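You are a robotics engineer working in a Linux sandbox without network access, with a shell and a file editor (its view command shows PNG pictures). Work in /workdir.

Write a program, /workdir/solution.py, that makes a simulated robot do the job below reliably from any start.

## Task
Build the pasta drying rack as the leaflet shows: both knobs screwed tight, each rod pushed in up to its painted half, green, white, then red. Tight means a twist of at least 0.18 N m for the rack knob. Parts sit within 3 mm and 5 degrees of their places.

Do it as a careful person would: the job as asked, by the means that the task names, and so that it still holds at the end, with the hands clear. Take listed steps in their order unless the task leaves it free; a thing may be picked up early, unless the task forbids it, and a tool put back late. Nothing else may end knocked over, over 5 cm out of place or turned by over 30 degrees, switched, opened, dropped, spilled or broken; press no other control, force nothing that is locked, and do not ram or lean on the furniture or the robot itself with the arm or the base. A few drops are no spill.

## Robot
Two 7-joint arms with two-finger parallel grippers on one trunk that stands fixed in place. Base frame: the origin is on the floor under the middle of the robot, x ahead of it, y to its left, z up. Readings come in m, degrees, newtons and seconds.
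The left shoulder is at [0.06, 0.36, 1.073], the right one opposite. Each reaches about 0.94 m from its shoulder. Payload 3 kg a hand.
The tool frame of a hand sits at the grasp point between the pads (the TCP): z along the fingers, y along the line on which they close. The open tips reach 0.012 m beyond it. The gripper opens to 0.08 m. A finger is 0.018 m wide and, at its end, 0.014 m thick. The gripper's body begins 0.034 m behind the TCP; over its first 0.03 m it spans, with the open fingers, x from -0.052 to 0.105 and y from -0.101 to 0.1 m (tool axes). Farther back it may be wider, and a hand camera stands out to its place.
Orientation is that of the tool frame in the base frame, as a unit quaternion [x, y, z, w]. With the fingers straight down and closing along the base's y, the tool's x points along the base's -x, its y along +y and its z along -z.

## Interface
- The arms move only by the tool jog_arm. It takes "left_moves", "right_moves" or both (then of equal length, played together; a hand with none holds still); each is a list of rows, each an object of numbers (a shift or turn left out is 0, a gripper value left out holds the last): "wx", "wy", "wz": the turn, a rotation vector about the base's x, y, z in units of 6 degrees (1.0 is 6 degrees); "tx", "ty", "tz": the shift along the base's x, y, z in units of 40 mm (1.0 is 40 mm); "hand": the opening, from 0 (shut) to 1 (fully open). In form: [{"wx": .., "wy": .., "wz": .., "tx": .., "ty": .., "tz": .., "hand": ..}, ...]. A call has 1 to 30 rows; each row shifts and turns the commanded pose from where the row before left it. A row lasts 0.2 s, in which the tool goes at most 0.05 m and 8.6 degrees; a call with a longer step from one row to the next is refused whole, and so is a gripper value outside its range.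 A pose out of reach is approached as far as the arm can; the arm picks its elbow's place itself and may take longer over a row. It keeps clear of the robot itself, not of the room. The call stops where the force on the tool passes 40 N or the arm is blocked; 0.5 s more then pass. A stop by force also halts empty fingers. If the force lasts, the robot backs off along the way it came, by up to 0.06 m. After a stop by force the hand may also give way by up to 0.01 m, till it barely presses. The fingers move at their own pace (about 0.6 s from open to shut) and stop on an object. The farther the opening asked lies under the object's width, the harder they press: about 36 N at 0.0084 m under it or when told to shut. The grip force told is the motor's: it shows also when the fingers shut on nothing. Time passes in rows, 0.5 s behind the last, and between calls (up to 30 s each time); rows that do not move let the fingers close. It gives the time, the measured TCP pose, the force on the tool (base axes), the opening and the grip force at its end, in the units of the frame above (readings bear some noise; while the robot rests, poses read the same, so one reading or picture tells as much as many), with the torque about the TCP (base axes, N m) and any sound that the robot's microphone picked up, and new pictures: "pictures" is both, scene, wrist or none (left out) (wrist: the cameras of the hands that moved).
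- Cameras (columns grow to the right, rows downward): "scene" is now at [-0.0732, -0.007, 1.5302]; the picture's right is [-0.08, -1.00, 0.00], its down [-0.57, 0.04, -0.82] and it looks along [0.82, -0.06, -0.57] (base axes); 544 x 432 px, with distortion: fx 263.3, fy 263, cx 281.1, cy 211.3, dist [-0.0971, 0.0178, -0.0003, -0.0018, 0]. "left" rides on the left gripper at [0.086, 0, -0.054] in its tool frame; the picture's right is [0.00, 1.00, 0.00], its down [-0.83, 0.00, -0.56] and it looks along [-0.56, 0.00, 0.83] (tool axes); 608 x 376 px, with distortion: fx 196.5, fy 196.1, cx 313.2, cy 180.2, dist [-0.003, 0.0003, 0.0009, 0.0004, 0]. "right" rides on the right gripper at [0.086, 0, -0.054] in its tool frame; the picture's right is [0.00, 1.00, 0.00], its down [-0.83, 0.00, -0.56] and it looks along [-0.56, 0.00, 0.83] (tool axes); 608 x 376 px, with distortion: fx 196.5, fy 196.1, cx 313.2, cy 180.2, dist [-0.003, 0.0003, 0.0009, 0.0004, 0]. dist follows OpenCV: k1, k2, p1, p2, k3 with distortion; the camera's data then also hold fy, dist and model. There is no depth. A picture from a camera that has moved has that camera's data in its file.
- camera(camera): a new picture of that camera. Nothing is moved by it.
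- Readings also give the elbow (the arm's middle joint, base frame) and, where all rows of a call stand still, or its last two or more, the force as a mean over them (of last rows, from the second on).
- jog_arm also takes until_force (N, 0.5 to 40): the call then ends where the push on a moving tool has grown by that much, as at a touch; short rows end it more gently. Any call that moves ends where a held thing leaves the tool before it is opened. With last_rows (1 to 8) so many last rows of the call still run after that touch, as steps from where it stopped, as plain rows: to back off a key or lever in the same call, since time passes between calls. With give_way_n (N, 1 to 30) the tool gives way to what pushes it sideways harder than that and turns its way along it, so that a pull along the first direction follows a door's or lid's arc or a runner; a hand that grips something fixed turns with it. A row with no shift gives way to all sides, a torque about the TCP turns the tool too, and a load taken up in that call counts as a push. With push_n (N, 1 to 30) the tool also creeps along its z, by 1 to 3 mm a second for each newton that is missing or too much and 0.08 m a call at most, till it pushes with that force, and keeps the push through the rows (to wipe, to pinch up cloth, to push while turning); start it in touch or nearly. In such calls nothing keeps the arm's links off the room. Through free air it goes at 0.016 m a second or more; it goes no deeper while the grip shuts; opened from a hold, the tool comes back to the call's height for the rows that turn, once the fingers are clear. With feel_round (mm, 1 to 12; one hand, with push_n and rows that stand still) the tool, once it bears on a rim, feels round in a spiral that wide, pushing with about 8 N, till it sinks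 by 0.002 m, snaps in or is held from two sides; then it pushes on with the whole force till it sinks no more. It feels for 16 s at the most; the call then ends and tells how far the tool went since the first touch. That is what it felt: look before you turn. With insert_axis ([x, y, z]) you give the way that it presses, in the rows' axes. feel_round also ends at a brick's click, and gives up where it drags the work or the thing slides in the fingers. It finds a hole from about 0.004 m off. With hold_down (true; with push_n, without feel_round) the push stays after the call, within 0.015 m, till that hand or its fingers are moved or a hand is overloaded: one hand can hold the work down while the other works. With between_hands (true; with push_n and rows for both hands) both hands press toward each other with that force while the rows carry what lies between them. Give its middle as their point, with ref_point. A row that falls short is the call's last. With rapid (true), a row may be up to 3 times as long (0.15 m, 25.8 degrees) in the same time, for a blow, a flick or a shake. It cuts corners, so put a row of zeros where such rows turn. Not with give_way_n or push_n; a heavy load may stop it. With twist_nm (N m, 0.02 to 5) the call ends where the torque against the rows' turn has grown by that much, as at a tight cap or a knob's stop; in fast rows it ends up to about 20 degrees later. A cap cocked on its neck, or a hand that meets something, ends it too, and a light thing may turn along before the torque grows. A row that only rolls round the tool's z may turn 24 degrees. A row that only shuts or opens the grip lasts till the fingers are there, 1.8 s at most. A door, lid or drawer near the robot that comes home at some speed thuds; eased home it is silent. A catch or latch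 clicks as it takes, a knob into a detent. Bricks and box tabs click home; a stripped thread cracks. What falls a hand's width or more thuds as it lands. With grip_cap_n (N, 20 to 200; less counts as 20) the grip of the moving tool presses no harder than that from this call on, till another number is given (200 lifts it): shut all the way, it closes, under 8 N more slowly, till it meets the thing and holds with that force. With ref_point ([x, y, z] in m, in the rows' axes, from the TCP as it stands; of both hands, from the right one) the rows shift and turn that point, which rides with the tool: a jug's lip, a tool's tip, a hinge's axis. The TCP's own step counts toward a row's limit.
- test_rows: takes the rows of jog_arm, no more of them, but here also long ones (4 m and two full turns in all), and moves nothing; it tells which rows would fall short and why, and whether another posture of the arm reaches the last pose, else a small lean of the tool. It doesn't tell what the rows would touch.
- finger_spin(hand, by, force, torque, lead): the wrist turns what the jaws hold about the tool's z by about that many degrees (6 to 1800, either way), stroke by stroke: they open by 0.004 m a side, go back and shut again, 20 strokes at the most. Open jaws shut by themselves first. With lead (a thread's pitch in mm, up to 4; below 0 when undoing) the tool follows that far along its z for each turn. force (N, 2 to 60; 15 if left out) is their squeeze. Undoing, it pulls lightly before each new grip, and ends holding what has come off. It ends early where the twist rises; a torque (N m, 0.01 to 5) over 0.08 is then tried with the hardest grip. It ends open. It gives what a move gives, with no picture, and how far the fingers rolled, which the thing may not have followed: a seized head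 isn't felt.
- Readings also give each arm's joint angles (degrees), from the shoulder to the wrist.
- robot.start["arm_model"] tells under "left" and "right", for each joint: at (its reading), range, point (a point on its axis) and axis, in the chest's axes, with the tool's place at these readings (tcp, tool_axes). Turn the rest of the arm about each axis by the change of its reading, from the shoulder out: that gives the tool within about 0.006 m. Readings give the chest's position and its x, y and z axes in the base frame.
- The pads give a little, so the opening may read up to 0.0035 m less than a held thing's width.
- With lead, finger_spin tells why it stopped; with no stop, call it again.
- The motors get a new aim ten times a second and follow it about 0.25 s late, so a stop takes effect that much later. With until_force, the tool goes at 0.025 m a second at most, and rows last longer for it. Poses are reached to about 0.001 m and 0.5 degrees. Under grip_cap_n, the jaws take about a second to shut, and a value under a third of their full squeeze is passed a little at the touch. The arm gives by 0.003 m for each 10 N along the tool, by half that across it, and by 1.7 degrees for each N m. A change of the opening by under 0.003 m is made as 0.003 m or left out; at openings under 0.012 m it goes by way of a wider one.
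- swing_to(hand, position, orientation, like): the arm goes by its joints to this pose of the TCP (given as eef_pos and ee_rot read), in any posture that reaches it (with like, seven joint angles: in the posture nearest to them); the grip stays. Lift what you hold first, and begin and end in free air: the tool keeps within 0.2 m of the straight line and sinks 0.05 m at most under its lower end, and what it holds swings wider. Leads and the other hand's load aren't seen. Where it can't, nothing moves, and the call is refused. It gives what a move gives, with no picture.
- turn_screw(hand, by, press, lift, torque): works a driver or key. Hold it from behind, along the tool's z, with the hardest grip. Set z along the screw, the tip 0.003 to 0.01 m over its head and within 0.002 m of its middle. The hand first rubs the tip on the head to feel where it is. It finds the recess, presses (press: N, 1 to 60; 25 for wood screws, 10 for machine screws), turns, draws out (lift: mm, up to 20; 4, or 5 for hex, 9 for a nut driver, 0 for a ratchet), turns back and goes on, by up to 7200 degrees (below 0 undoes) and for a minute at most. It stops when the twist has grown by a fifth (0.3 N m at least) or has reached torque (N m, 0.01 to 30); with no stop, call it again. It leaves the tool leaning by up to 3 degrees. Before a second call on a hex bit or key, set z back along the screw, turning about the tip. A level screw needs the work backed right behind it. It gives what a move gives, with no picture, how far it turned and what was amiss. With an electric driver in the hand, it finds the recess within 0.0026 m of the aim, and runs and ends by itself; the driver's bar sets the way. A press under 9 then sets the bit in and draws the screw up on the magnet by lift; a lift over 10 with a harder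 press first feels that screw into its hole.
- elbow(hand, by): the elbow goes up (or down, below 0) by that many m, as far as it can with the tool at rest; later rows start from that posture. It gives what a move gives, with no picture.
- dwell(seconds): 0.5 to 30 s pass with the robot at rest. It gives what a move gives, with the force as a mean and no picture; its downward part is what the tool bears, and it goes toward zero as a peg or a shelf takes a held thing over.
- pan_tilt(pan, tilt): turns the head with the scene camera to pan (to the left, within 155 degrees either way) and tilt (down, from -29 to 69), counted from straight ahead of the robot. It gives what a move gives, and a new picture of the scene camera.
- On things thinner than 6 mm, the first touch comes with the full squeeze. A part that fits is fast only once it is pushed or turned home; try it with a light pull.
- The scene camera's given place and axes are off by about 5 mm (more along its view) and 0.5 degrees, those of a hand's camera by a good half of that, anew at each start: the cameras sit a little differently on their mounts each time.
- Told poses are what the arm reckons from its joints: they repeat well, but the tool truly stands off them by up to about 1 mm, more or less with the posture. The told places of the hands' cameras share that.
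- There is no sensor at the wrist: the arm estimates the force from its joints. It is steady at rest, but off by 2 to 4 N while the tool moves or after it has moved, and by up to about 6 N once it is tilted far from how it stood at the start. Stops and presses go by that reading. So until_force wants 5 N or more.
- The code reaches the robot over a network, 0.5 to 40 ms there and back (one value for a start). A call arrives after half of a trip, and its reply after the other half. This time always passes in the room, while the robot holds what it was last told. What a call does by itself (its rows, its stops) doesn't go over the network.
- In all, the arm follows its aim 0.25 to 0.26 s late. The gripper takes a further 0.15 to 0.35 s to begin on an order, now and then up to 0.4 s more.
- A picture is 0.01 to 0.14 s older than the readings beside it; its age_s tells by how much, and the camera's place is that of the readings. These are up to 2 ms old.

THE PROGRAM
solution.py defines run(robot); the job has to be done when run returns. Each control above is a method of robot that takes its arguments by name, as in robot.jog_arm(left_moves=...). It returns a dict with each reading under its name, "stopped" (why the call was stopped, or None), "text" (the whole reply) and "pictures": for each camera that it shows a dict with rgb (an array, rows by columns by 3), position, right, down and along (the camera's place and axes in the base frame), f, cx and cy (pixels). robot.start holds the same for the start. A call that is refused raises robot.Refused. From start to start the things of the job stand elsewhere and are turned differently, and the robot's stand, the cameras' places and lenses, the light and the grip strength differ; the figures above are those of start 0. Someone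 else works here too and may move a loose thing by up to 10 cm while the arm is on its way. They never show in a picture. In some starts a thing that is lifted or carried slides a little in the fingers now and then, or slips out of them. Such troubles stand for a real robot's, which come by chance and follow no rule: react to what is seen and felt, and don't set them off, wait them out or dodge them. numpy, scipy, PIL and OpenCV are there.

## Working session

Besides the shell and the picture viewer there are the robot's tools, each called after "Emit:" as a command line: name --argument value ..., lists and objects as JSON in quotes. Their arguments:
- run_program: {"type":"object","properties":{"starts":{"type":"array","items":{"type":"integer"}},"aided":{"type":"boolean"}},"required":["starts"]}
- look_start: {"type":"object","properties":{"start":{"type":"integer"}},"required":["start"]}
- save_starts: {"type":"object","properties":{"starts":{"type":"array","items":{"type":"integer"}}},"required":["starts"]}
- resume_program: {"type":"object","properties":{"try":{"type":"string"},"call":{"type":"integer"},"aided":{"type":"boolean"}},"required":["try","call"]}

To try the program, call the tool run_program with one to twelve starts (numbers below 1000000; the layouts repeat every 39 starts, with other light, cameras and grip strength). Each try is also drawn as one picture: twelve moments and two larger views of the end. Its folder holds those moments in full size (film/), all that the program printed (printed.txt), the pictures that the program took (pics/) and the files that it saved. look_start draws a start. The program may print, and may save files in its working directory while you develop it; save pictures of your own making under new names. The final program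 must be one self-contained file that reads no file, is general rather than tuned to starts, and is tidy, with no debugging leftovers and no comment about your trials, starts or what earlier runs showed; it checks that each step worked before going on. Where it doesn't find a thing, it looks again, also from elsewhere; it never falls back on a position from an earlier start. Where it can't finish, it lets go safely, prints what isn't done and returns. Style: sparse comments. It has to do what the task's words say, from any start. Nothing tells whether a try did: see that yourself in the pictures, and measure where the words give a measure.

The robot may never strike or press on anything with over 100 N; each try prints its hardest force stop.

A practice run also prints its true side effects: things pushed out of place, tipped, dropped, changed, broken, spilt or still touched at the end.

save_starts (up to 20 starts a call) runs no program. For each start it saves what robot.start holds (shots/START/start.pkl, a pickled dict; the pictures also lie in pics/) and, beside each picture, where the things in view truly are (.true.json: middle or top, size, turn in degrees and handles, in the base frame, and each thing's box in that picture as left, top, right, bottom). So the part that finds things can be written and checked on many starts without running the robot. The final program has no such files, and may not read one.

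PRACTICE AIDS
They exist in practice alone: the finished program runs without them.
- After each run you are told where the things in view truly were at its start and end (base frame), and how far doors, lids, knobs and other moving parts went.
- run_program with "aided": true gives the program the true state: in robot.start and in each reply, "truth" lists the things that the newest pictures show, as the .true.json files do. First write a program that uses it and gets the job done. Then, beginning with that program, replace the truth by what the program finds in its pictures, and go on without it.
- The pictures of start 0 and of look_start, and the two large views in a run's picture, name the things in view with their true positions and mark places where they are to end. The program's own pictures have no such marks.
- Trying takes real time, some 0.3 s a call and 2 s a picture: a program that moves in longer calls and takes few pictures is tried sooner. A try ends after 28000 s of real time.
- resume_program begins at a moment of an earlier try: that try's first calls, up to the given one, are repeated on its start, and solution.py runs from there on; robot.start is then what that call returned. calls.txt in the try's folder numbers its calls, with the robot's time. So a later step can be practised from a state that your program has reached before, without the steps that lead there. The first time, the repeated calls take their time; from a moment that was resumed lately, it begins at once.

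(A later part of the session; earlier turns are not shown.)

```bash
cd /workdir && ls && wc -l src/*.py && cat src/e_job.py
```

```text
__pycache__
an1.py
an2.py
b1.py
cam.py
cases.pkl
d1.py
d2.py
d3.py
d4.py
d5.py
d6.py
d7.py
d8.py
dev.py
devlog.py
drops.pkl
e1.py
e2.py
e30.py
e31.py
e32.py
e33.py
e34.py
e35.py
e36.py
ed.py
f1.py
f2.py
g1.py
g2.py
g3.py
g4.py
g5.py
g6.py
h1.py
hook1.py
hook2.py
hook3.py
hook4.py
k1.py
k2.py
k3.py
k4.py
k5.py
kin.py
lay.py
lb.sh
lf.sh
lg.sh
m2.py
mk.sh
mkdrop.py
mkdrop2.py
mkdrop3.py
mock.py
mont.py
mounts.pkl
old
p1.py
p2.py
p2_last.pkl
p2_v6d.pkl
p2_v7a.pkl
p3.py
parts
phys.py
pics
plan1.txt
plan2.txt
plan3.txt
plan4.txt
plan5.txt
pr.sh
q1.py
q2.py
q3.py
q4.py
r1.py
r2.py
r3.py
r4.py
r5.py
r6.py
r7.py
r8.py
runs
s1.py
s2.py
s3.py
s4.pkl
s4.py
shots
snaps.py
solution.py
src
start0
t1.py
t10.py
t2.py
t3.py
t4.py
t5.py
t6.py
t7.py
t8.py
t9.py
v
y1.py
y2.py
y3.py
y5.py
z0.py
z1.py
z1.txt
z1_old.txt
z2.py
z3.py
z4.py
z5.py
   80 src/a_head.py
  185 src/b_shapes.py
  262 src/c_vision.py
  192 src/d_arm.py
  833 src/e_job.py
    4 src/x_run.py
 1556 total


# ---------------------------------------------------------------- the job

SEEN, FAINT = 0.5, 0.35
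ROD_ORDER = [GREEN] * 2 + [WHITE] * 3 + [RED] * 2
NUDGES = [np.array([x, y, 0]) * 0.003 for x, y in ((0, 0), (0, 0), (1, 0), (-1, 0), (0, 1), (0, -1))]
THREAD_PITCH, THREAD_LENGTH, KNOB_GRIP = 0.00125, 0.0075, 0.018
RAIL_HOLD = tool_pose((0, HOLE_PITCH / 2, 0.009), 90, -35)
ROLLS = (0, 20, 40, 55)
PLAY = 0.008
SIDES = [turn(Y, tip) @ turn(Z, yaw) for tip in (0, -90, 180) for yaw in (0, 90, -90, 180)]
FREE_SPOTS = [move(*at, 0) @ turn(Z, yaw) for at in ((-0.18, 0.53), (-0.235, 0)) for yaw in (170, 90)]


def carry_along(group, pose):
    change = pose @ inverse(group[0].pose)
    for thing in group:
        thing.pose = change @ thing.pose


def awkward(tool):
    return tool[2, 2] + 0.03 * tool[0, 0]


class Job:
    def __init__(self, robot):
        self.robot, self.state = robot, robot.start
        self.arms = self.left, self.right = Arm(self, 'left', 1), Arm(self, 'right', -1)
        # A group is a thing on the table, followed by the parts that it carries.
        self.groups = [[Thing(solids, move(0, 0, TABLE))] for solids in (BASE, POST_BOARD, ROD_BOARD, RAIL_BOARD)]
        self.rack, post_tray, rod_tray, rail_tray = self.groups
        self.base, *self.boards = (group[0] for group in self.groups)
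        self.posts, self.knobs = (
            [Part(solids, kind, post_tray, move(*at, slot_height), self.base, move(0, y, seat_height))
             for at, y in zip(slots, (-SOCKET_Y, SOCKET_Y))]
            for solids, kind, slots, slot_height, seat_height in (
                (POST, POST_KIND, HOLDERS, HOLDER_TOP - TENON, SOCKET_FLOOR),
                (KNOB, KNOB_KIND, PEDESTALS, PEDESTAL_TOP, RAIL_TOP)))
        self.rail = Part(RAIL, RAIL_KIND, rail_tray, move(0, 0, RAIL_REST), self.base, move(0, 0, RAIL_HEIGHT))
        self.rods = [Part(ROD[OTHER], ROD_KIND, rod_tray, move(0, y, ROD_REST), self.base) for y in CRADLES]
        self.scene = [thing for group in self.groups for thing in group]
        self.last_overview = None, None
        self.to_turn, self.table_edge, self.free_spots, self.pushes = 0, 0, [], collections.Counter()

    def other(self, arm):
        return self.right if arm is self.left else self.left

    def holder(self):
        return next((arm for arm in self.arms if arm.held), None)

    def besides(self, *things):
        return [thing for thing in self.scene if thing not in things]

    def regroup(self, part, group=None):
        for other in self.groups:
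            if part in other:
                other.remove(part)
        if group is not None:
            group.append(part)

    # ---- finding things

    def align(self, views, group, spreads, span=16, need=SEEN):
        """Fits a group as one piece. Keeps the result only if the pictures bear it out."""
        before = group[0].pose
        if fit(views, group, self.scene, [Freedom(group, spreads, before)], span) > need:
            return True
        carry_along(group, before)
        return False

    def find(self, views, group, around, reach):
        """Searches the table for a group that stands on its first member."""
        lead = group[0]
        before = lead.pose
        in_the_way = [self.base] if lead.solids is RAIL_BOARD else []
        for pose in search(views, lead.solids, move(0, 0, TABLE), around, reach, range(-30, 31, 3), in_the_way):
            carry_along(group, pose)
            if self.align(views, group, (8, 12, 0, 0, 0, 1.5), 20):
                return True
        carry_along(group, before)
        return False

    def survey(self):
        """Finds the kit, and from several sides of it how the hand cameras sit on their mounts."""
        left, right = self.arms
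        right.go(tool_pose((0.56, -0.25, 1.1), 10), opening=0.08)
        left.go(tool_pose((0.6, 0.2, 1.1)), opening=0.08)
        shots = {arm: [arm.look()] for arm in self.arms}
        for views in shots.values():
            fit(views, [], [], [Freedom(views, (2.5, 2.5, 5, 0, 0, 0))], 12, pads=True)
        self.keep_mounts(shots)
        missing = self.groups
        for y in (None, 0.35, 0.05):
            if y is not None:
                left.go(tool_pose((0.58, y, 1.16)))
                shots[left].append(left.look())
            missing = [g for g in missing if not self.find(shots[left] + shots[right], g, (0.78, 0.1), 0.5)]
            if not missing:
                break
        else:
            raise Failed('the kit was not found')
        for arm, at, yaw, lean in ((left, (-0.16, 0.12, 0.3), -50, 12), (right, (-0.2, -0.26, 0.27), 50, 15),
                                   (right, (-0.24, -0.36, 0.24), -10, 10), (left, (-0.17, 0.03, 0.26), 45, 10)):
            arm.go(arm.within_reach(tool_pose(place(self.base.pose) + at, yaw, lean)))
            shots[arm].append(arm.look())
        views = shots[left] + shots[right]
        self.read_rods(shots[right])
        freedoms = ([Freedom(own, (1.5, 1.5, 2, 0.25, 0.25, 0.25)) for own in shots.values()]
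                    + [Freedom(group, (3, 3, 0, 0, 0, 0.5), group[0].pose) for group in self.groups]
                    + [Freedom([self.rail], (1, 2, 0, 0, 0, 0.3))]
                    + [Freedom([view], (0.3, 0.3, 0.3, 0.05, 0.05, 0.05)) for view in views])
        if fit(views, [t for t in self.scene if t not in self.knobs], self.scene, freedoms, 8, pads=True) < SEEN:
            raise Failed('the pictures of the kit do not agree')
        for own in freedoms[-len(views):]:
            own.shift(-own.used)
        self.keep_mounts(shots)
        self.free_spots = [move(place(self.base.pose)) @ spot for spot in FREE_SPOTS]
        self.table_edge = self.base.pose[0, 3] - 0.29
        right.park()

    @staticmethod
    def keep_mounts(shots):
        for arm, views in shots.items():
            arm.mount = inverse(views[0].hands[0].pose) @ views[0].pose

    def read_rods(self, views):
        """Tells the rods by the colour of their painted halves, and gives each its hole."""
        def colour_of(rod):
            paint = apply(rod.pose, np.outer(np.linspace(-0.1, -0.03, 8), X))
            votes = dict.fromkeys(ROD_ORDER, 0)
            for view in views:
                seen = view.read(view.project(paint)[0][None])[0][view.shows(paint)]
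                for colour in votes:
                    votes[colour] += view.likeness(seen, colour).sum()
            return max(votes, key=votes.get)

        self.locate(views, self.rods[0].tray)
        colours = {rod: colour_of(rod) for rod in self.rods}
        self.rods.sort(key=lambda rod: (ROD_ORDER.index(colours[rod]), -rod.pose[1, 3]))
        if [colours[rod] for rod in self.rods] != ROD_ORDER:
            raise Failed('the colours of the rods are not clear')
        for hole, rod in enumerate(self.rods):
            rod.solids, rod.seat = ROD[colours[rod]], move(0, (3 - hole) * HOLE_PITCH, RAIL_HEIGHT)

    def overview(self):
        """Looks at the rack and the parts on its left from above."""
        if self.last_overview[0] is not self.state:
            self.right.park()
            self.left.go(self.left.within_reach(tool_pose(place(self.base.pose) + (-0.19, 0.12, 0.32), 0, 24)))
            views = [self.left.look()]
            self.last_overview = self.state, views
            self.locate(views, self.rack)
        return self.last_overview[1]

    def take_turn(self, spot):
        """Gives the arm on the side of this place, with the other one out of its way."""
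        arm = self.left if spot[1] > self.base.pose[1, 3] - 0.13 else self.right
        self.other(arm).park()
        return arm

    def look_down(self, spot):
        """Two views of a place on the table, from above the height of the rack."""
        arm, views = self.take_turn(spot), []
        for yaw in (-35, 35):
            arm.go(arm.within_reach(swung(tool_pose((spot[0] - 0.1, spot[1], TABLE + 0.32)), spot, yaw)))
            views.append(arm.look())
        return views

    def locate(self, views, group, need=SEEN):
        """Makes sure of where the rack or a board stands, which may have been moved."""
        lead = group[0]
        carry_along(group, raised(lead.pose, TABLE - lead.pose[2, 3]))
        if not (self.align(views, group, (3, 3, 0, 0, 0, 0.7), need=need)
                or self.align(views, group, (12, 12, 0, 0, 0, 4), 28)
                or self.find(views, group, place(lead.pose), 0.14)):
            raise Failed('the rack or a board is not to be seen')

    # ---- handling parts

    def pick(self, arm, part, hold, opening, spreads, above):
        """Comes down on a part, looking once more just before, and grips it."""
        stray = part not in part.tray
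        if not stray:
            part.slot = inverse(part.tray[0].pose) @ part.pose
            self.regroup(part)
        for _ in range(3):
            before = part.pose
            arm.go(part.pose @ move(above) @ hold, opening=opening)
            views = [arm.look()]
            share = fit(views, [part], self.scene, [Freedom([part], spreads, before)], 24)
            if max(share, stray and self.evidence(views, part)) < FAINT:
                part.pose = before
                raise Failed('a part is not where it was')
            if part.distance(before) < 0.005:
                break
        arm.feel(part.pose @ move(above / 2) @ hold, part.pose @ hold)
        arm.shut_on(part.width(hold))
        off = inverse(part.pose @ hold) @ arm.pose
        arm.grip = inverse(hold @ move(off[0, 3], 0, off[2, 3]) @ turn(Y, rotation_between(np.eye(4), off)[1]))
        arm.held = part

    def see_grip(self, arm, views):
        """Measures how the part has slid and turned between the pads, by a little or by a lot."""
        part, tries = arm.held, []
        starts = [(tilt, 3, 1.2, 12) for tilt in (0, 2.5, -2.5, 5, 7.5, 10)] + [(0, 6, 4, 24), (0, 14, 8, 44)]
        for tilt, slide, swing, span in starts:
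            part.pose = arm.pose @ turn(Y, tilt) @ arm.grip
            share = fit(views, [part], self.scene, arm.slips(slide, swing), span)
            tries.append((share - 0.002 * span - 0.008 * abs(tilt), part.pose))
            if share > 0.92:
                break
        share, part.pose = max(tries, key=lambda tried: tried[0])
        if share < FAINT:
            raise Failed('the held part cannot be made out')
        arm.grip = inverse(arm.pose) @ part.pose

    def gauge(self, arm):
        """Measures the held part against the rack, from the holding hand and from the other one."""
        views, part = [arm.look(), self.other(arm).look()], arm.held
        self.locate(views, self.rack)
        self.see_grip(arm, views)
        freedoms = [Freedom(self.rack, (1.5, 1, 1, 0, 0, 0.3), self.base.pose),
                    Freedom(views[1:], (1.5, 1.5, 1.5, 0.15, 0.15, 0.15))]
        fit(views, self.rack + [part], self.scene, freedoms + arm.slips(1.5, 0.7), 8)
        arm.grip = inverse(arm.pose) @ part.pose

    def line_up(self, arm, offset):
        """Holds the part at an offset from its seat, and corrects until it is seen to be there."""
        part = arm.held
        for _ in range(3):
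            arm.bring(part.goal @ offset)
            self.gauge(arm)
            if part.distance(part.goal @ offset) < 0.005:
                return

    def put_down(self, arm, rim, stand_off):
        """Lowers the held part into its seat, trying about it if it lands on the rim."""
        part = arm.held
        for nudge in NUDGES:
            self.line_up(arm, move(stand_off))
            arm.bring(raised(part.goal, stand_off[2]), move(nudge) @ raised(part.goal, rim + 0.01), step=0.012)
            start = arm.aim
            for force in (6, 9):
                arm.press((part.goal[2, 3] - part.pose[2, 3] - 0.005) * Z, force)
                left_over = part.pose[2, 3] - part.goal[2, 3]
                if left_over < 0.003:
                    self.regroup(part, self.rack)
                    return
                if left_over > rim - 0.003:
                    break
            arm.go(start, step=0.015)
        raise Failed('a part does not go in')

    def confirm(self, part, spreads):
        """Checks from above that a part sits in its seat."""
        self.regroup(part)
        views = self.overview()
        part.pose = part.goal
        if not self.align(views, [part], spreads) or part.distance(part.goal) > 0.004:
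            raise Failed('a part does not sit at its place')
        part.pose = part.goal
        self.regroup(part, self.rack)

    # ---- stray parts

    def evidence(self, views, part):
        """How well edges that nothing else accounts for bear out a stray part's pose. A hole tells which way is up."""
        points, others = part.outline(), self.besides(part)
        height = points[points[:, 0] > self.table_edge, 2].min(initial=2) - TABLE
        if not -0.004 < height < 1 or any(thing.contains([points.mean(0)]) for thing in others):
            return 0
        floats = height > 0.005 and not Thing(part.solids, raised(part.pose, -0.005)).meets(*others)
        borne = shown = whole = 0
        holes = []
        for view in views:
            edges = Edges(view, part, self.scene, 1)
            if len(edges.points):
                strange, score = view.read(edges.pixels[None], view.strange)[0], edges.score.max(1)
                borne, shown = borne + score @ strange, shown + strange.sum()
                holes.extend((score * strange)[edges.kind == HOLE])
            whole += len(Edges(view, part, [], 1).points)
        return borne / max(shown, 0.6 * whole, 25) * (1 + 0.15 * sum(holes) / max(len(holes), 8) - 0.06 * floats)

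    def best_of(self, views, part, starts):
        tries = []
        for part.pose in starts:
            fit(views, [part], self.scene, [Freedom([part], (6, 6, 6, 5, 5, 5))])
            tries.append((self.evidence(views, part), part.pose))
        share, part.pose = max(tries, key=lambda tried: tried[0])
        return share
< truncated lines 421-653 >
...056)
        arm.go(raised(arm.aim, 0.04), *way[::-1])
        self.overview()
        if lacking() > 0.004:
            raise Failed('the base is still out of reach')

    def set_post(self, post):
        arm, eye = self.arms
        if post in post.tray:
            self.locate(self.overview(), post.tray)
            holds = [tool_pose((0, 0, POST_TOP + 0.017), yaw, lean)
                     for yaw, lean in ((-15, 15), (-20, 22), (-30, 29), (-38, 36))]
            hold = arm.choose(holds, [post.pose, raised(post.pose, 0.075), post.goal, raised(post.goal, 0.06)])
            arm.go(move(-0.06, 0, 0.08) @ post.pose @ hold, opening=0.04)
            self.pick(arm, post, hold, 0.04, (4, 4, 0, 0, 0, 0.2), 0.05 * Z)
            arm.slide(0.075 * Z, step=0.015)
            self.see_grip(arm, [arm.look()])
            arm.bring(move(-0.03, -0.07, post.goal[2, 3] + 0.075 - post.pose[2, 3]) @ level(post.pose))
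        if arm.held:
            stand_off = np.array([-0.004 * np.clip(np.degrees(np.arccos(-arm.grip[2, 2])) - 15, 0, 21), 0, 0.06])
            arm.bring(post.goal @ move(stand_off + 0.015 * Z))
            eye.go(eye.within_reach(post.goal @ tool_pose((-0.13, -0.18, 0.24), 55, 30)))
            self.put_down(arm, TENON, stand_off)
            arm.release(0.04)
            arm.slide(0.03 * Z - 0.03 * X)
            arm.unwind()
        self.confirm(post, (1, 1, 8, 0.3, 0.3, 1))

    def set_rail(self, rail):
        arm, eye = self.arms
        if rail in rail.tray:
            self.locate(self.overview(), rail.tray)
            arm.go(tool_pose(place(rail.pose) + 0.24 * Z - 0.03 * X, 45), rail.pose @ tool_pose(0.15 * Z, 90),
                   opening=0.048)
            self.pick(arm, rail, RAIL_HOLD, 0.048, (3, 4, 0, 0, 0, 1), 0.08 * Z)
            arm.slide(0.05 * Z, step=0.0125)
            self.see_grip(arm, [arm.look()])
        if arm.held:
            arm.bring(move(-0.14, 0, 0.065) @ rail.goal, move(-0.03, 0, 0.06) @ rail.goal)
            eye.go(eye.within_reach(self.base.pose @ tool_pose((-0.15, -0.26, 0.32), 45, 40)))
            self.put_down(arm, 0.034, 0.046 * Z)
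            arm.release(0.048)
            arm.slide(0.03 * Z - 0.015 * X)
            arm.unwind()
            arm.go(rail.goal @ tool_pose((-0.15, 0.11, 0.1), 45))
        self.confirm(rail, (1, 1, 8, 1.5, 0.3, 0.3))

    # ---- knobs

    def start_knob(self, knob):
        """Sets a knob on its stud and gives it the first turn."""
        arm, eye = self.arms
        ahead = arm.bearing(place(knob.goal)) - heading(knob.goal)

        def over(height, yaw):
            return move(0, 0, THREAD_LENGTH + height) @ turn(Z, ahead + yaw)

        if not arm.held:
            self.locate(self.overview(), knob.tray)
            holds = [tool_pose(KNOB_GRIP * Z, 0, lean) for lean in (0, 12, 22, 30, 36, 40)]
            hold = arm.choose(holds, [knob.goal @ over(0.015, yaw) for yaw in (-20, 20)])
            knob.pose = move(place(knob.pose)) @ turn(Z, -1.5 * np.degrees(np.arccos(-hold[2, 2])))
            arm.go(move(-0.02, 0.02, 0.18) @ knob.pose @ hold, opening=0.056)
            self.pick(arm, knob, hold, 0.056, (4, 4, 0, 0, 0, 0), 0.05 * Z)
            arm.slide(0.04 * Z, step=0.01)
            arm.slide(0.2 * Z)
        arm.bring(move(-0.06, 0, 0) @ knob.goal @ over(0.035, 0))
        eye.go(eye.within_reach(knob.goal @ tool_pose((-0.1, -0.2, 0.09), 60, 40)))
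        self.line_up(arm, over(0.015, 20))
        arm.bring(knob.goal @ over(0.008, 20), step=0.004)
        arm.press(-0.013 * Z, 5, 0.002)
        arm.go(*(swung(arm.aim, place(knob.pose), -yaw) for yaw in (20, 40)))
        arm.release(0.048)
        knob.pose, self.to_turn = knob.goal @ over(0, -20), 360 * THREAD_LENGTH / THREAD_PITCH - 40
        self.regroup(knob, self.rack)

    def sweep(self, arm, knob):
        """The widest swing of a hand about a stud: its size, the lean and the yaw it begins at."""
        centre, side = apply(knob.goal, (KNOB_GRIP + THREAD_LENGTH) * Z), np.sign(knob.seat[1, 3])
        sweeps = [(0, 0, 0)]
        for lean in (0, 15, 25, 35, 45):
            yaws = [yaw for yaw in arm.bearing(centre) + arm.side * np.arange(-80 if lean else -170, 81, 2)
                    if arm.spare(tool_pose(centre, yaw, lean)) > 0.007
                    and (lean <= 25 or side * (yaw - heading(knob.goal)) < 55)]
            if yaws:
                sweeps.append((np.ptp(yaws), lean, max(yaws)))
        return max(sweeps, key=lambda sweep: sweep[0] - sweep[1])

    def knob_gap(self, arm, knob):
        """Looks how far a knob stands above the rail."""
        at = place(knob.goal)
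        arm.go(move(at) @ turn(Z, arm.bearing(at)) @ tool_pose((-0.07, 0, 0.075), 0, 25), opening=0.048)
        views = [arm.look()]
        self.regroup(knob)
        self.locate(views, self.rack)
        knob.pose = raised(knob.goal, THREAD_LENGTH / 2)
        if not self.align(views, [knob], (0.3, 0.3, 4, 0, 0, 0)):
            raise Failed('a knob is not on its stud')
        self.regroup(knob, self.rack)
        return knob.pose[2, 3] - knob.goal[2, 3]

    def set_knob(self, knob):
        if knob not in self.rack:
            self.start_knob(knob)
        arm = max(self.arms, key=lambda arm: self.sweep(arm, knob)[0] + 20 * arm.side)
        self.other(arm).park()
        by_eye = 360 * self.knob_gap(arm, knob) / THREAD_PITCH
        if by_eye > max(self.to_turn, 0) + 400:
            self.to_turn = by_eye
        widest, lean, first = self.sweep(arm, knob)
        if widest < 20:
            raise Failed('a knob is out of reach')

        def at(yaw):
            height = THREAD_PITCH * max(round(self.to_turn / 360), 0)
            return tool_pose(apply(knob.goal, (KNOB_GRIP + height) * Z), first - yaw, lean)

        def stroke(size, spin, twist):
            """Turns the knob, then opens and swings back. True if the twist rose on the way."""
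            arm.shut_on(knob.width(move(KNOB_GRIP * Z)))
            half, whole = (swung(arm.aim, place(arm.aim), -yaw) for yaw in (size / 2, size))
            free = arm.jog(arm.rows([half, whole], spin=spin), twist_nm=twist)
            self.to_turn -= size / 2 - rotation_between(half, arm.aim)[2]
            back = arm.rows([move(place(at(0)) - place(arm.aim)) @ arm.aim, at(size / 2), at(0)], spin=20)
            arm.jog([{'hand': 0.6}] + back, rapid=True)
            return not free

        arm.go(at(widest / 2) @ move(-0.04 * Z), at(widest / 2), at(0), step=0.02)
        while self.to_turn > 16:
            stroke(min(widest, self.to_turn - 6), 8.4, 0.35)
        # The twist reading is rough, so only a large rise, felt twice, is trusted. Short of that the pads slip
        # on the seated knob, which also takes more twist than is asked.
        rises = 0
        while rises < 2 and self.to_turn > -96:
            rises += stroke(16, 2, 0.65)
        arm.go(at(widest / 2), at(widest / 2) @ move(-0.04 * Z))
        if self.knob_gap(arm, knob) > 0.0015:
            raise Failed('a knob is not down yet')
        knob.pose = knob.goal

    # ---- rods

    def plan_rod(self, rod):
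        """The arm, its hold and its roll about the rod at the board that reach both board and hole best."""
        def merit(plan):
            arm, hold, before, after = plan
            spare = arm.spare(level(rod.pose) @ turn(X, before) @ hold, rod.goal @ turn(X, after) @ hold)
            return min(spare, 0.02) - 0.003 * (arm is self.left) + 0.05 * hold[0, 3] - 0.00005 * after + 0.001 * before

        rolls = [(self.right, 0, roll) for roll in ROLLS] + [(self.left, roll, 0) for roll in (0, -6)]
        return max(((arm, tool_pose((PAINT_END - back, 0, 0.0035), 0, 20), before, after)
                    for arm, before, after in rolls for back in (0.055, 0.066, 0.076)), key=merit)[:3]

    def fetch_rod(self, rod):
        arm, hold, roll = self.plan_rod(rod)
        self.other(arm).park()
        rod.pose = level(rod.pose) @ turn(X, roll)
        x, grip = self.base.pose[0, 3], rod.pose @ hold
        arm.go(move(x - 0.22 - arm.aim[0, 3], 0, 1.04 - arm.aim[2, 3]) @ arm.aim,
               move(x - 0.22 - grip[0, 3], 0, 0.16) @ grip, opening=0.023)
        self.locate([arm.look()], rod.tray)
        self.pick(arm, rod, hold, 0.023, (4, 3, 0, 0, 0, 1), 0.07 * Z)
        arm.slide(0.04 * Z, step=0.012)
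        self.see_grip(arm, [arm.look()])
        arm.bring(move(min(x - 0.165 - rod.pose[0, 3], 0), 0, 0.11) @ rod.pose)
        return arm

    def has_entered(self, arm):
        """Whether the held rod's tip is in its hole, and is not pushing the rack over."""
        rod, base = arm.held, self.base.pose
        hole = place(rod.goal)
        seen = self.align([arm.look()], self.rack, (5, 2, 0, 0.1, 2, 2), 24)
        pushed = norm(place(rod.goal) - hole)
        carry_along(self.rack, base)
        if not seen or pushed > 0.004:
            return False
        self.gauge(arm)
        tip = apply(inverse(rod.goal) @ rod.pose, ROD_HALF * X)
        return tip[0] > -0.007 and norm(tip[1:]) < 0.005

    @staticmethod
    def best_roll(arm, rod, hold):
        """The roll about the rod with which the arm best reaches its seat."""
        return turn(X, max(ROLLS, key=lambda roll: min(arm.spare(rod.goal @ turn(X, roll) @ hold), 0.02) - 5e-5 * roll))

    def enter_rod(self, arm):
        """Brings the held rod to its hole and pushes it in."""
        rod, eye = arm.held, self.other(arm)
        clear, roll = ROD_HALF + RAIL_HALF[0] + 0.01, self.best_roll(arm, rod, inverse(arm.grip))

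        def before(back, aside):
            return move(aside - back * X) @ roll

        arm.bring(rod.goal @ before(clear + 0.024, 0.04 * Z))
        eye.go(eye.within_reach(rod.goal @ tool_pose((-0.11, 0.19 * eye.side, 0.12), -65 * eye.side, 40)))
        for nudge in NUDGES:
            self.line_up(arm, before(clear + 0.005, 0.018 * Z))
            arm.bring(*(rod.goal @ before(clear - gone, np.roll(nudge, 1)) for gone in (-0.005, 0.004, 0.023)),
                      step=0.005)
            if self.has_entered(arm):
                return self.push_in(arm, roll)
            arm.slide(-0.025 * rod.pose[:3, 0], step=0.01)
        raise Failed('a rod does not go in')

    def push_in(self, arm, roll):
        """Pushes the held rod on to its painted half, or as far as the arm reaches, and lets go."""
        rod = arm.held
        beyond_reach = 1.3 * max(0.007 - arm.spare(rod.goal @ roll @ inverse(arm.grip)), 0)
        arm.bring(rod.goal @ move(-(beyond_reach + 0.012) * X) @ roll, step=0.015)
        arm.bring(rod.goal @ move(-(beyond_reach - 0.0028) * X) @ roll, step=0.004)
        arm.release(0.02)
        self.regroup(rod, self.rack)

    def take_hanging_rod(self, rod):
        """Grips a rod that hangs half way out of its hole, holds it level and pushes it in."""
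        arm, hold, _ = self.plan_rod(rod)
        roll = self.best_roll(arm, rod, hold)
        self.other(arm).park()
        self.regroup(rod)
        rod.pose = rod.pose @ roll
        arm.go(raised(rod.pose @ move(0.05 * Z) @ hold, 0.04), opening=0.023)
        self.pick(arm, rod, hold, 0.023, (2, 1, 1, 0, 0.3, 0.3), 0.05 * Z)
        arm.bring(rod.goal @ move((inverse(rod.goal) @ rod.pose)[0, 3] * X) @ roll, step=0.004)
        self.push_in(arm, roll)
        return arm

    def face_rod(self, arm, rod):
        self.other(arm).park()
        arm.go(arm.within_reach(rod.goal @ tool_pose((-0.135, 0, 0.085), 0, 20)))
        return [arm.look()]

    def rod_gap(self, views, rod):
        """How far a rod's painted half is seen to stand off the rail. The farther it does, the more it droops."""
        self.regroup(rod)
        self.locate(views, self.rack)
        tries = []
        for back in np.arange(0, 0.125, 0.01):
            hole, loose = rod.goal @ turn(Y, -2 - 25 * back), 15 * back
            rod.pose = hole @ move(-back * X)
            share = fit(views, [rod], self.scene, [Freedom([rod], (5, 0.3, 0.3, 0, 0.2 + loose, 0.5 + loose), hole)])
            tries.append((share - back, rod.pose))
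        share, rod.pose = max(tries, key=lambda tried: tried[0])
        if share < SEEN:
            raise Failed('a rod is not in its hole')
        self.regroup(rod, self.rack)
        return -(inverse(rod.goal) @ rod.pose)[0, 3]

    def set_rod(self, rod):
        def behind(back):
            return rod.goal @ tool_pose((-ROD_HALF - 0.0125 - back, 0, 0), 0, 20)

        arm = pusher = max(self.arms, key=lambda arm: arm.spare(behind(0)))
        if rod not in self.rack:
            arm = self.holder() or self.fetch_rod(rod)
            self.enter_rod(arm)
        gap = self.rod_gap(self.face_rod(arm, rod), rod)
        if gap > 0.03:
            gap = self.rod_gap(self.face_rod(self.take_hanging_rod(rod), rod), rod)
        if gap > 0.0018:
            self.other(pusher).park()
            pusher.go(raised(behind(gap + 0.02), 0.06), opening=0)
            pusher.feel(behind(gap + 0.02))
            pusher.go(behind(-0.002), step=0.005)
            pusher.slide(-0.03 * X)
            if self.rod_gap(self.face_rod(pusher, rod), rod) > 0.004:
                raise Failed('a rod stands off the rail')

    # ---- the whole

    def attempt(self, step, *parts):
        """Does a step, and after a mishap clears up and does it again."""
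        for again in range(6):
            try:
                if again:
                    for arm in sorted(self.arms, key=lambda arm: arm.held is not None):
                        arm.withdraw()
                if again > 1 and self.holder():
                    self.lay_down(self.holder())
                for part in parts:
                    if not self.holder() and part not in part.tray + self.rack:
                        self.retrieve(part)
                step(*parts)
                return True
            except Failed as trouble:
                print('Trouble:', trouble)
        return False

    def steps(self):
        yield 'finding the kit', self.survey
        yield 'drawing the base near', self.draw_base_near
        for side, post in zip(('right', 'left'), self.posts):
            yield f'{side} post', self.set_post, post
        yield 'rail', self.set_rail, self.rail
        for side, knob in zip(('right', 'left'), self.knobs):
            yield f'{side} knob', self.set_knob, knob
        for hole, rod in enumerate(self.rods, 1):
            yield f'rod {hole}', self.set_rod, rod
        for rod in self.rods:
            yield 'last check of the rods', self.set_rod, rod

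    def build(self):
        left_undone = [step[0] for step in itertools.dropwhile(lambda step: self.attempt(*step[1:]), self.steps())]
        for arm in self.arms:
            with contextlib.suppress(Failed):
                if left_undone:
                    arm.withdraw()
                if arm.held:
                    self.lay_down(arm)
                arm.park()
        print('Not done: ' + ', '.join(dict.fromkeys(left_undone)) if left_undone else 'The rack is built.')
```

```bash
cd /workdir && cat src/a_head.py src/d_arm.py
```

```text
"""Builds the pasta drying rack: posts, rail, knobs, then the rods by colour."""
import collections
import contextlib
import functools
import itertools

import cv2
import numpy as np
from scipy.spatial import ConvexHull
from scipy.spatial.transform import Rotation

X, Y, Z = np.eye(3)
TABLE = 0.76
WOOD, DARK, GREEN, WHITE, RED, BLACK, OTHER = range(7)


# ---------------------------------------------------------------- poses (4 x 4)

def move(*p):
    pose = np.eye(4)
    pose[:3, 3] = p[0] if len(p) == 1 else p
    return pose


def turn(axis, degrees=1.0):
    pose = np.eye(4)
    pose[:3, :3] = Rotation.from_rotvec(np.asarray(axis, float) * degrees, degrees=True).as_matrix()
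    return pose


def inverse(pose):
    return np.linalg.inv(pose)


def apply(pose, points):
    return np.asarray(points, float) @ pose[:3, :3].T + pose[:3, 3]


def place(pose):
    return pose[:3, 3].copy()


def heading(pose):
    return np.degrees(np.arctan2(pose[1, 0], pose[0, 0]))


def rotation_between(a, b):
    return Rotation.from_matrix(b[:3, :3] @ a[:3, :3].T).as_rotvec(degrees=True)


def path(poses):
    """Poses close together on the straight ways through these."""
    steps = []
    for a, b in zip(poses, poses[1:]):
        shift, rotation = place(b) - place(a), rotation_between(a, b)
        shares = np.linspace(0, 1, int(max(norm(shift) / 0.015, norm(rotation) / 5)) + 2)
        steps += [move(place(a) + share * shift) @ turn(rotation, share) @ move(-place(a)) @ a for share in shares]
    return steps


def raised(pose, height):
    return move(0, 0, height) @ pose


def level(pose):
    return move(place(pose)) @ turn(Z, heading(pose))


def swung(pose, centre, degrees):
    """The pose turned about the vertical through a point."""
    return move(centre) @ turn(Z, degrees) @ move(-centre) @ pose


def norm(v):
    return np.linalg.norm(v, axis=-1)


def unit(v):
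    return v / (norm(v)[..., None] + 1e-12)



# ---------------------------------------------------------------- arms

class Failed(Exception):
    """A step did not work out and may be tried again."""


def tool_pose(position, yaw=0, lean=0, side=0):
    """Fingers down, then leaning their tips forward and to the left, then turned about the vertical."""
    return move(position) @ turn(Z, yaw) @ turn(X, side) @ turn(Y, 180 - lean)


class Arm:
    def __init__(self, job, name, side):
        self.job, self.name, self.side = job, name, side
        self.shoulder = np.array([0.06, 0.36 * side, 1.073])
        self.rest = tool_pose((0.48, 0.5 * side, 1.1))
        self.aim = self.pose
        self.held = self.grip = None
        self.greys = []
        picture = job.state['pictures'][name]
        camera = move(picture['position'])
        camera[:3, :3] = np.array([picture['right'], picture['down'], picture['along']]).T
        self.mount = inverse(self.pose) @ camera

    @property
    def pose(self):
        pose = move(self.job.state[self.name + '_eef_pos'])
        pose[:3, :3] = Rotation.from_quat(self.job.state[self.name + '_ee_rot']).as_matrix()
        return pose

    @property
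    def opening(self):
        return self.job.state[self.name + '_opening']

    def spare(self, *poses):
        """How much reach is left at the farthest of these poses."""
        def left_over(pose):
            wrist = apply(pose, -0.207 * Z) - self.shoulder
            along = wrist @ pose[:3, 2]
            return 0.716 - np.hypot(along, norm(wrist - along * pose[:3, 2]) - 0.088)
        return min(map(left_over, poses))

    def choose(self, holds, poses):
        """The first hold on a part that reaches all its poses with ease, else the one that reaches best."""
        return max(holds, key=lambda hold: min(0.012, self.spare(*(pose @ hold for pose in poses))))

    def within_reach(self, pose):
        way = unit((self.shoulder - place(pose)) * [1, 1, 0])
        return move(1.3 * max(0.015 - self.spare(pose), 0) * way) @ pose

    def bearing(self, point):
        return np.degrees(np.arctan2(*(point - self.shoulder)[1::-1]))

    def approach(self, tool, back=0):
        """The way to any pose: turning and then leaning the tool in free air, and from there coming down on it."""
        bearing, normal = self.bearing(place(tool)), np.cross(-Z, tool[:3, 2])
        lean = turn(unit(normal), np.degrees(np.arctan2(norm(normal), -tool[2, 2])))
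        hub = self.shoulder + apply(turn(Z, bearing), (0.54, 0, 0.06))
        middle = bearing - 45 * self.side
        yaw = middle + (heading(inverse(lean) @ tool) - middle) % 360 - 180
        before = move(-back, 0, 0.045) @ tool
        return ([tool_pose(hub, middle), tool_pose(hub, yaw), move(hub - place(tool)) @ tool],
                [raised(before, TABLE + 0.31 - before[2, 3]), before, raised(tool, 0.045), tool])

    def slips(self, slide, swing):
        """How the held part may have moved: along the pads, and a post also about its round stud."""
        return [Freedom([self.held], (slide, 0.3, slide, 0.1, swing, 0.1), self.pose),
                Freedom([self.held], (0, 0, 0, 0, 0, 2.5 * (self.held.kind is POST_KIND)))]

    def rows(self, poses, step=0.048, spin=8.4):
        rows = []
        for pose in poses:
            shift, rotation = place(pose) - place(self.aim), rotation_between(self.aim, pose)
            count = int(np.ceil(max(norm(shift) / step, norm(rotation) / spin, 1)))
            values = np.r_[shift / 0.04, rotation / 6] / count
            rows += [dict(zip(('tx', 'ty', 'tz', 'wx', 'wy', 'wz'), values.tolist())) for _ in range(count)]
            self.aim = pose
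        return rows

    def can_go(self, poses):
        aim, rows = self.aim, self.rows(poses, 1, 180)
        self.aim = aim
        return 'every row is in reach' in self.job.robot.test_rows(**{self.name + '_moves': rows})['text']

    def call(self, name, **arguments):
        try:
            reply = self.job.state = getattr(self.job.robot, name)(**arguments)
        except self.job.robot.Refused as refusal:
            self.aim = self.pose
            raise Failed(f'the {self.name} arm refused: {refusal}')
        if self.held:
            self.held.pose = self.pose @ self.grip
            if 'left the tool' in reply['text'] or self.opening < 0.003:
                self.held, self.aim = None, self.pose
                raise Failed('a part slipped out of the fingers')
        return reply

    def jog(self, rows, **options):
        """Plays rows. False if they ended at the touch or twist that was asked for."""
        for first in range(0, len(rows), 30):
            reply = self.call('jog_arm', **{self.name + '_moves': rows[first:first + 30]}, **options)
            short = 'out of reach' in reply['text']
            if reply['stopped'] or short:
                self.aim = self.pose
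                if short or 'asked' not in reply['text']:
                    raise Failed(f"the {self.name} arm {'fell short' if short else 'was stopped'}")
                return False
        return True

    def go(self, *poses, step=0.048, spin=8.4, opening=None, **options):
        rows = self.rows(poses, step, spin)
        if opening is not None:
            rows[0]['hand'] = opening / 0.08
        return self.jog(rows, **options)

    def bring(self, *poses, **options):
        """Moves the held part through poses of its own."""
        return self.go(*(pose @ inverse(self.grip) for pose in poses), **options)

    def slide(self, shift, **options):
        return self.go(move(shift) @ self.aim, **options)

    def press(self, shift, force, step=0.004):
        """Goes straight on until it touches. True if it did."""
        start = self.aim
        if self.slide(shift, step=step, until_force=force):
            return False
        self.aim = move(unit(shift) * ((place(self.pose) - place(start)) @ unit(shift))) @ start
        return True

    def feel(self, *poses):
        """Goes slowly where there may be something in the way."""
        if not self.go(*poses, step=0.01, until_force=12):
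            raise Failed(f'the {self.name} hand met something')

    def fingers(self, opening):
        self.jog([{'hand': opening / 0.08}])

    def shut_on(self, width):
        self.fingers(0)
        if not -0.0035 < self.opening - width < 0.0025:
            raise Failed('the grip missed')

    def release(self, opening):
        """Opens, and draws the fingers back along themselves."""
        self.held = None
        self.jog([{'hand': opening / 0.08}] + self.rows([self.aim @ move(-0.04 * Z)], 0.02))

    def unwind(self):
        """Turns the tool back in free air if it points far from its usual way."""
        if self.aim[2, 2] > -0.55 or abs(heading(self.aim)) < 60:
            turning, descent = self.approach(self.aim)
            self.go(descent[0], *turning[::-1])

    def park(self, twisted=45):
        """Goes up and back to its resting place, and takes up its plain posture if its joints are twisted."""
        self.unwind()
        x, y, z = place(self.aim)
        if norm(place(self.aim) - place(self.rest)) > 0.01:
            self.go(move(max(min(0.6 - x, 0), -0.08), 0, max(1.08 - z, 0)) @ self.aim, self.rest)
        self.straighten(twisted)

    def straighten(self, twisted=45):
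        angles = self.job.state[self.name + '_joint angles']
        if max(abs(angles[2]), abs(angles[4])) > twisted and self.pose[0, 3] < 0.63 and self.pose[2, 3] > 1.05:
            self.call('swing_to', hand=self.name, position=place(self.rest).tolist(), like=[0, -20, 0, 135, 0, 60, 0],
                      orientation=Rotation.from_matrix(self.rest[:3, :3]).as_quat().tolist())
            self.aim = self.pose

    def withdraw(self):
        """Backs out of whatever it was at, and parks."""
        if not self.held:
            self.fingers(min(self.opening + 0.008, 0.08))
            way = -0.04 * self.aim[:3, 2]
        elif self.held.kind is ROD_KIND:
            way = -0.13 * self.held.pose[:3, 0] * (self.aim[0, 3] > 0.6)
        else:
            way = 0.07 * Z
        for motion in (lambda: self.slide(way, step=0.02), self.park, self.straighten):
            with contextlib.suppress(Failed):
                motion()

    def look(self):
        """Lets the arm come to rest, reckons its further moves from where it truly stands, and takes a picture."""
        self.call('dwell', seconds=0.5)
        self.aim = self.pose
        picture = self.job.robot.camera(camera=self.name)['pictures'][self.name]
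        arms = sorted(self.job.arms, key=lambda arm: arm is not self)
        hands = [Thing(gripper(arm.opening), arm.pose) for arm in arms]
        return View(picture, self.pose @ self.mount, hands, self.job.scene, self.greys)
```

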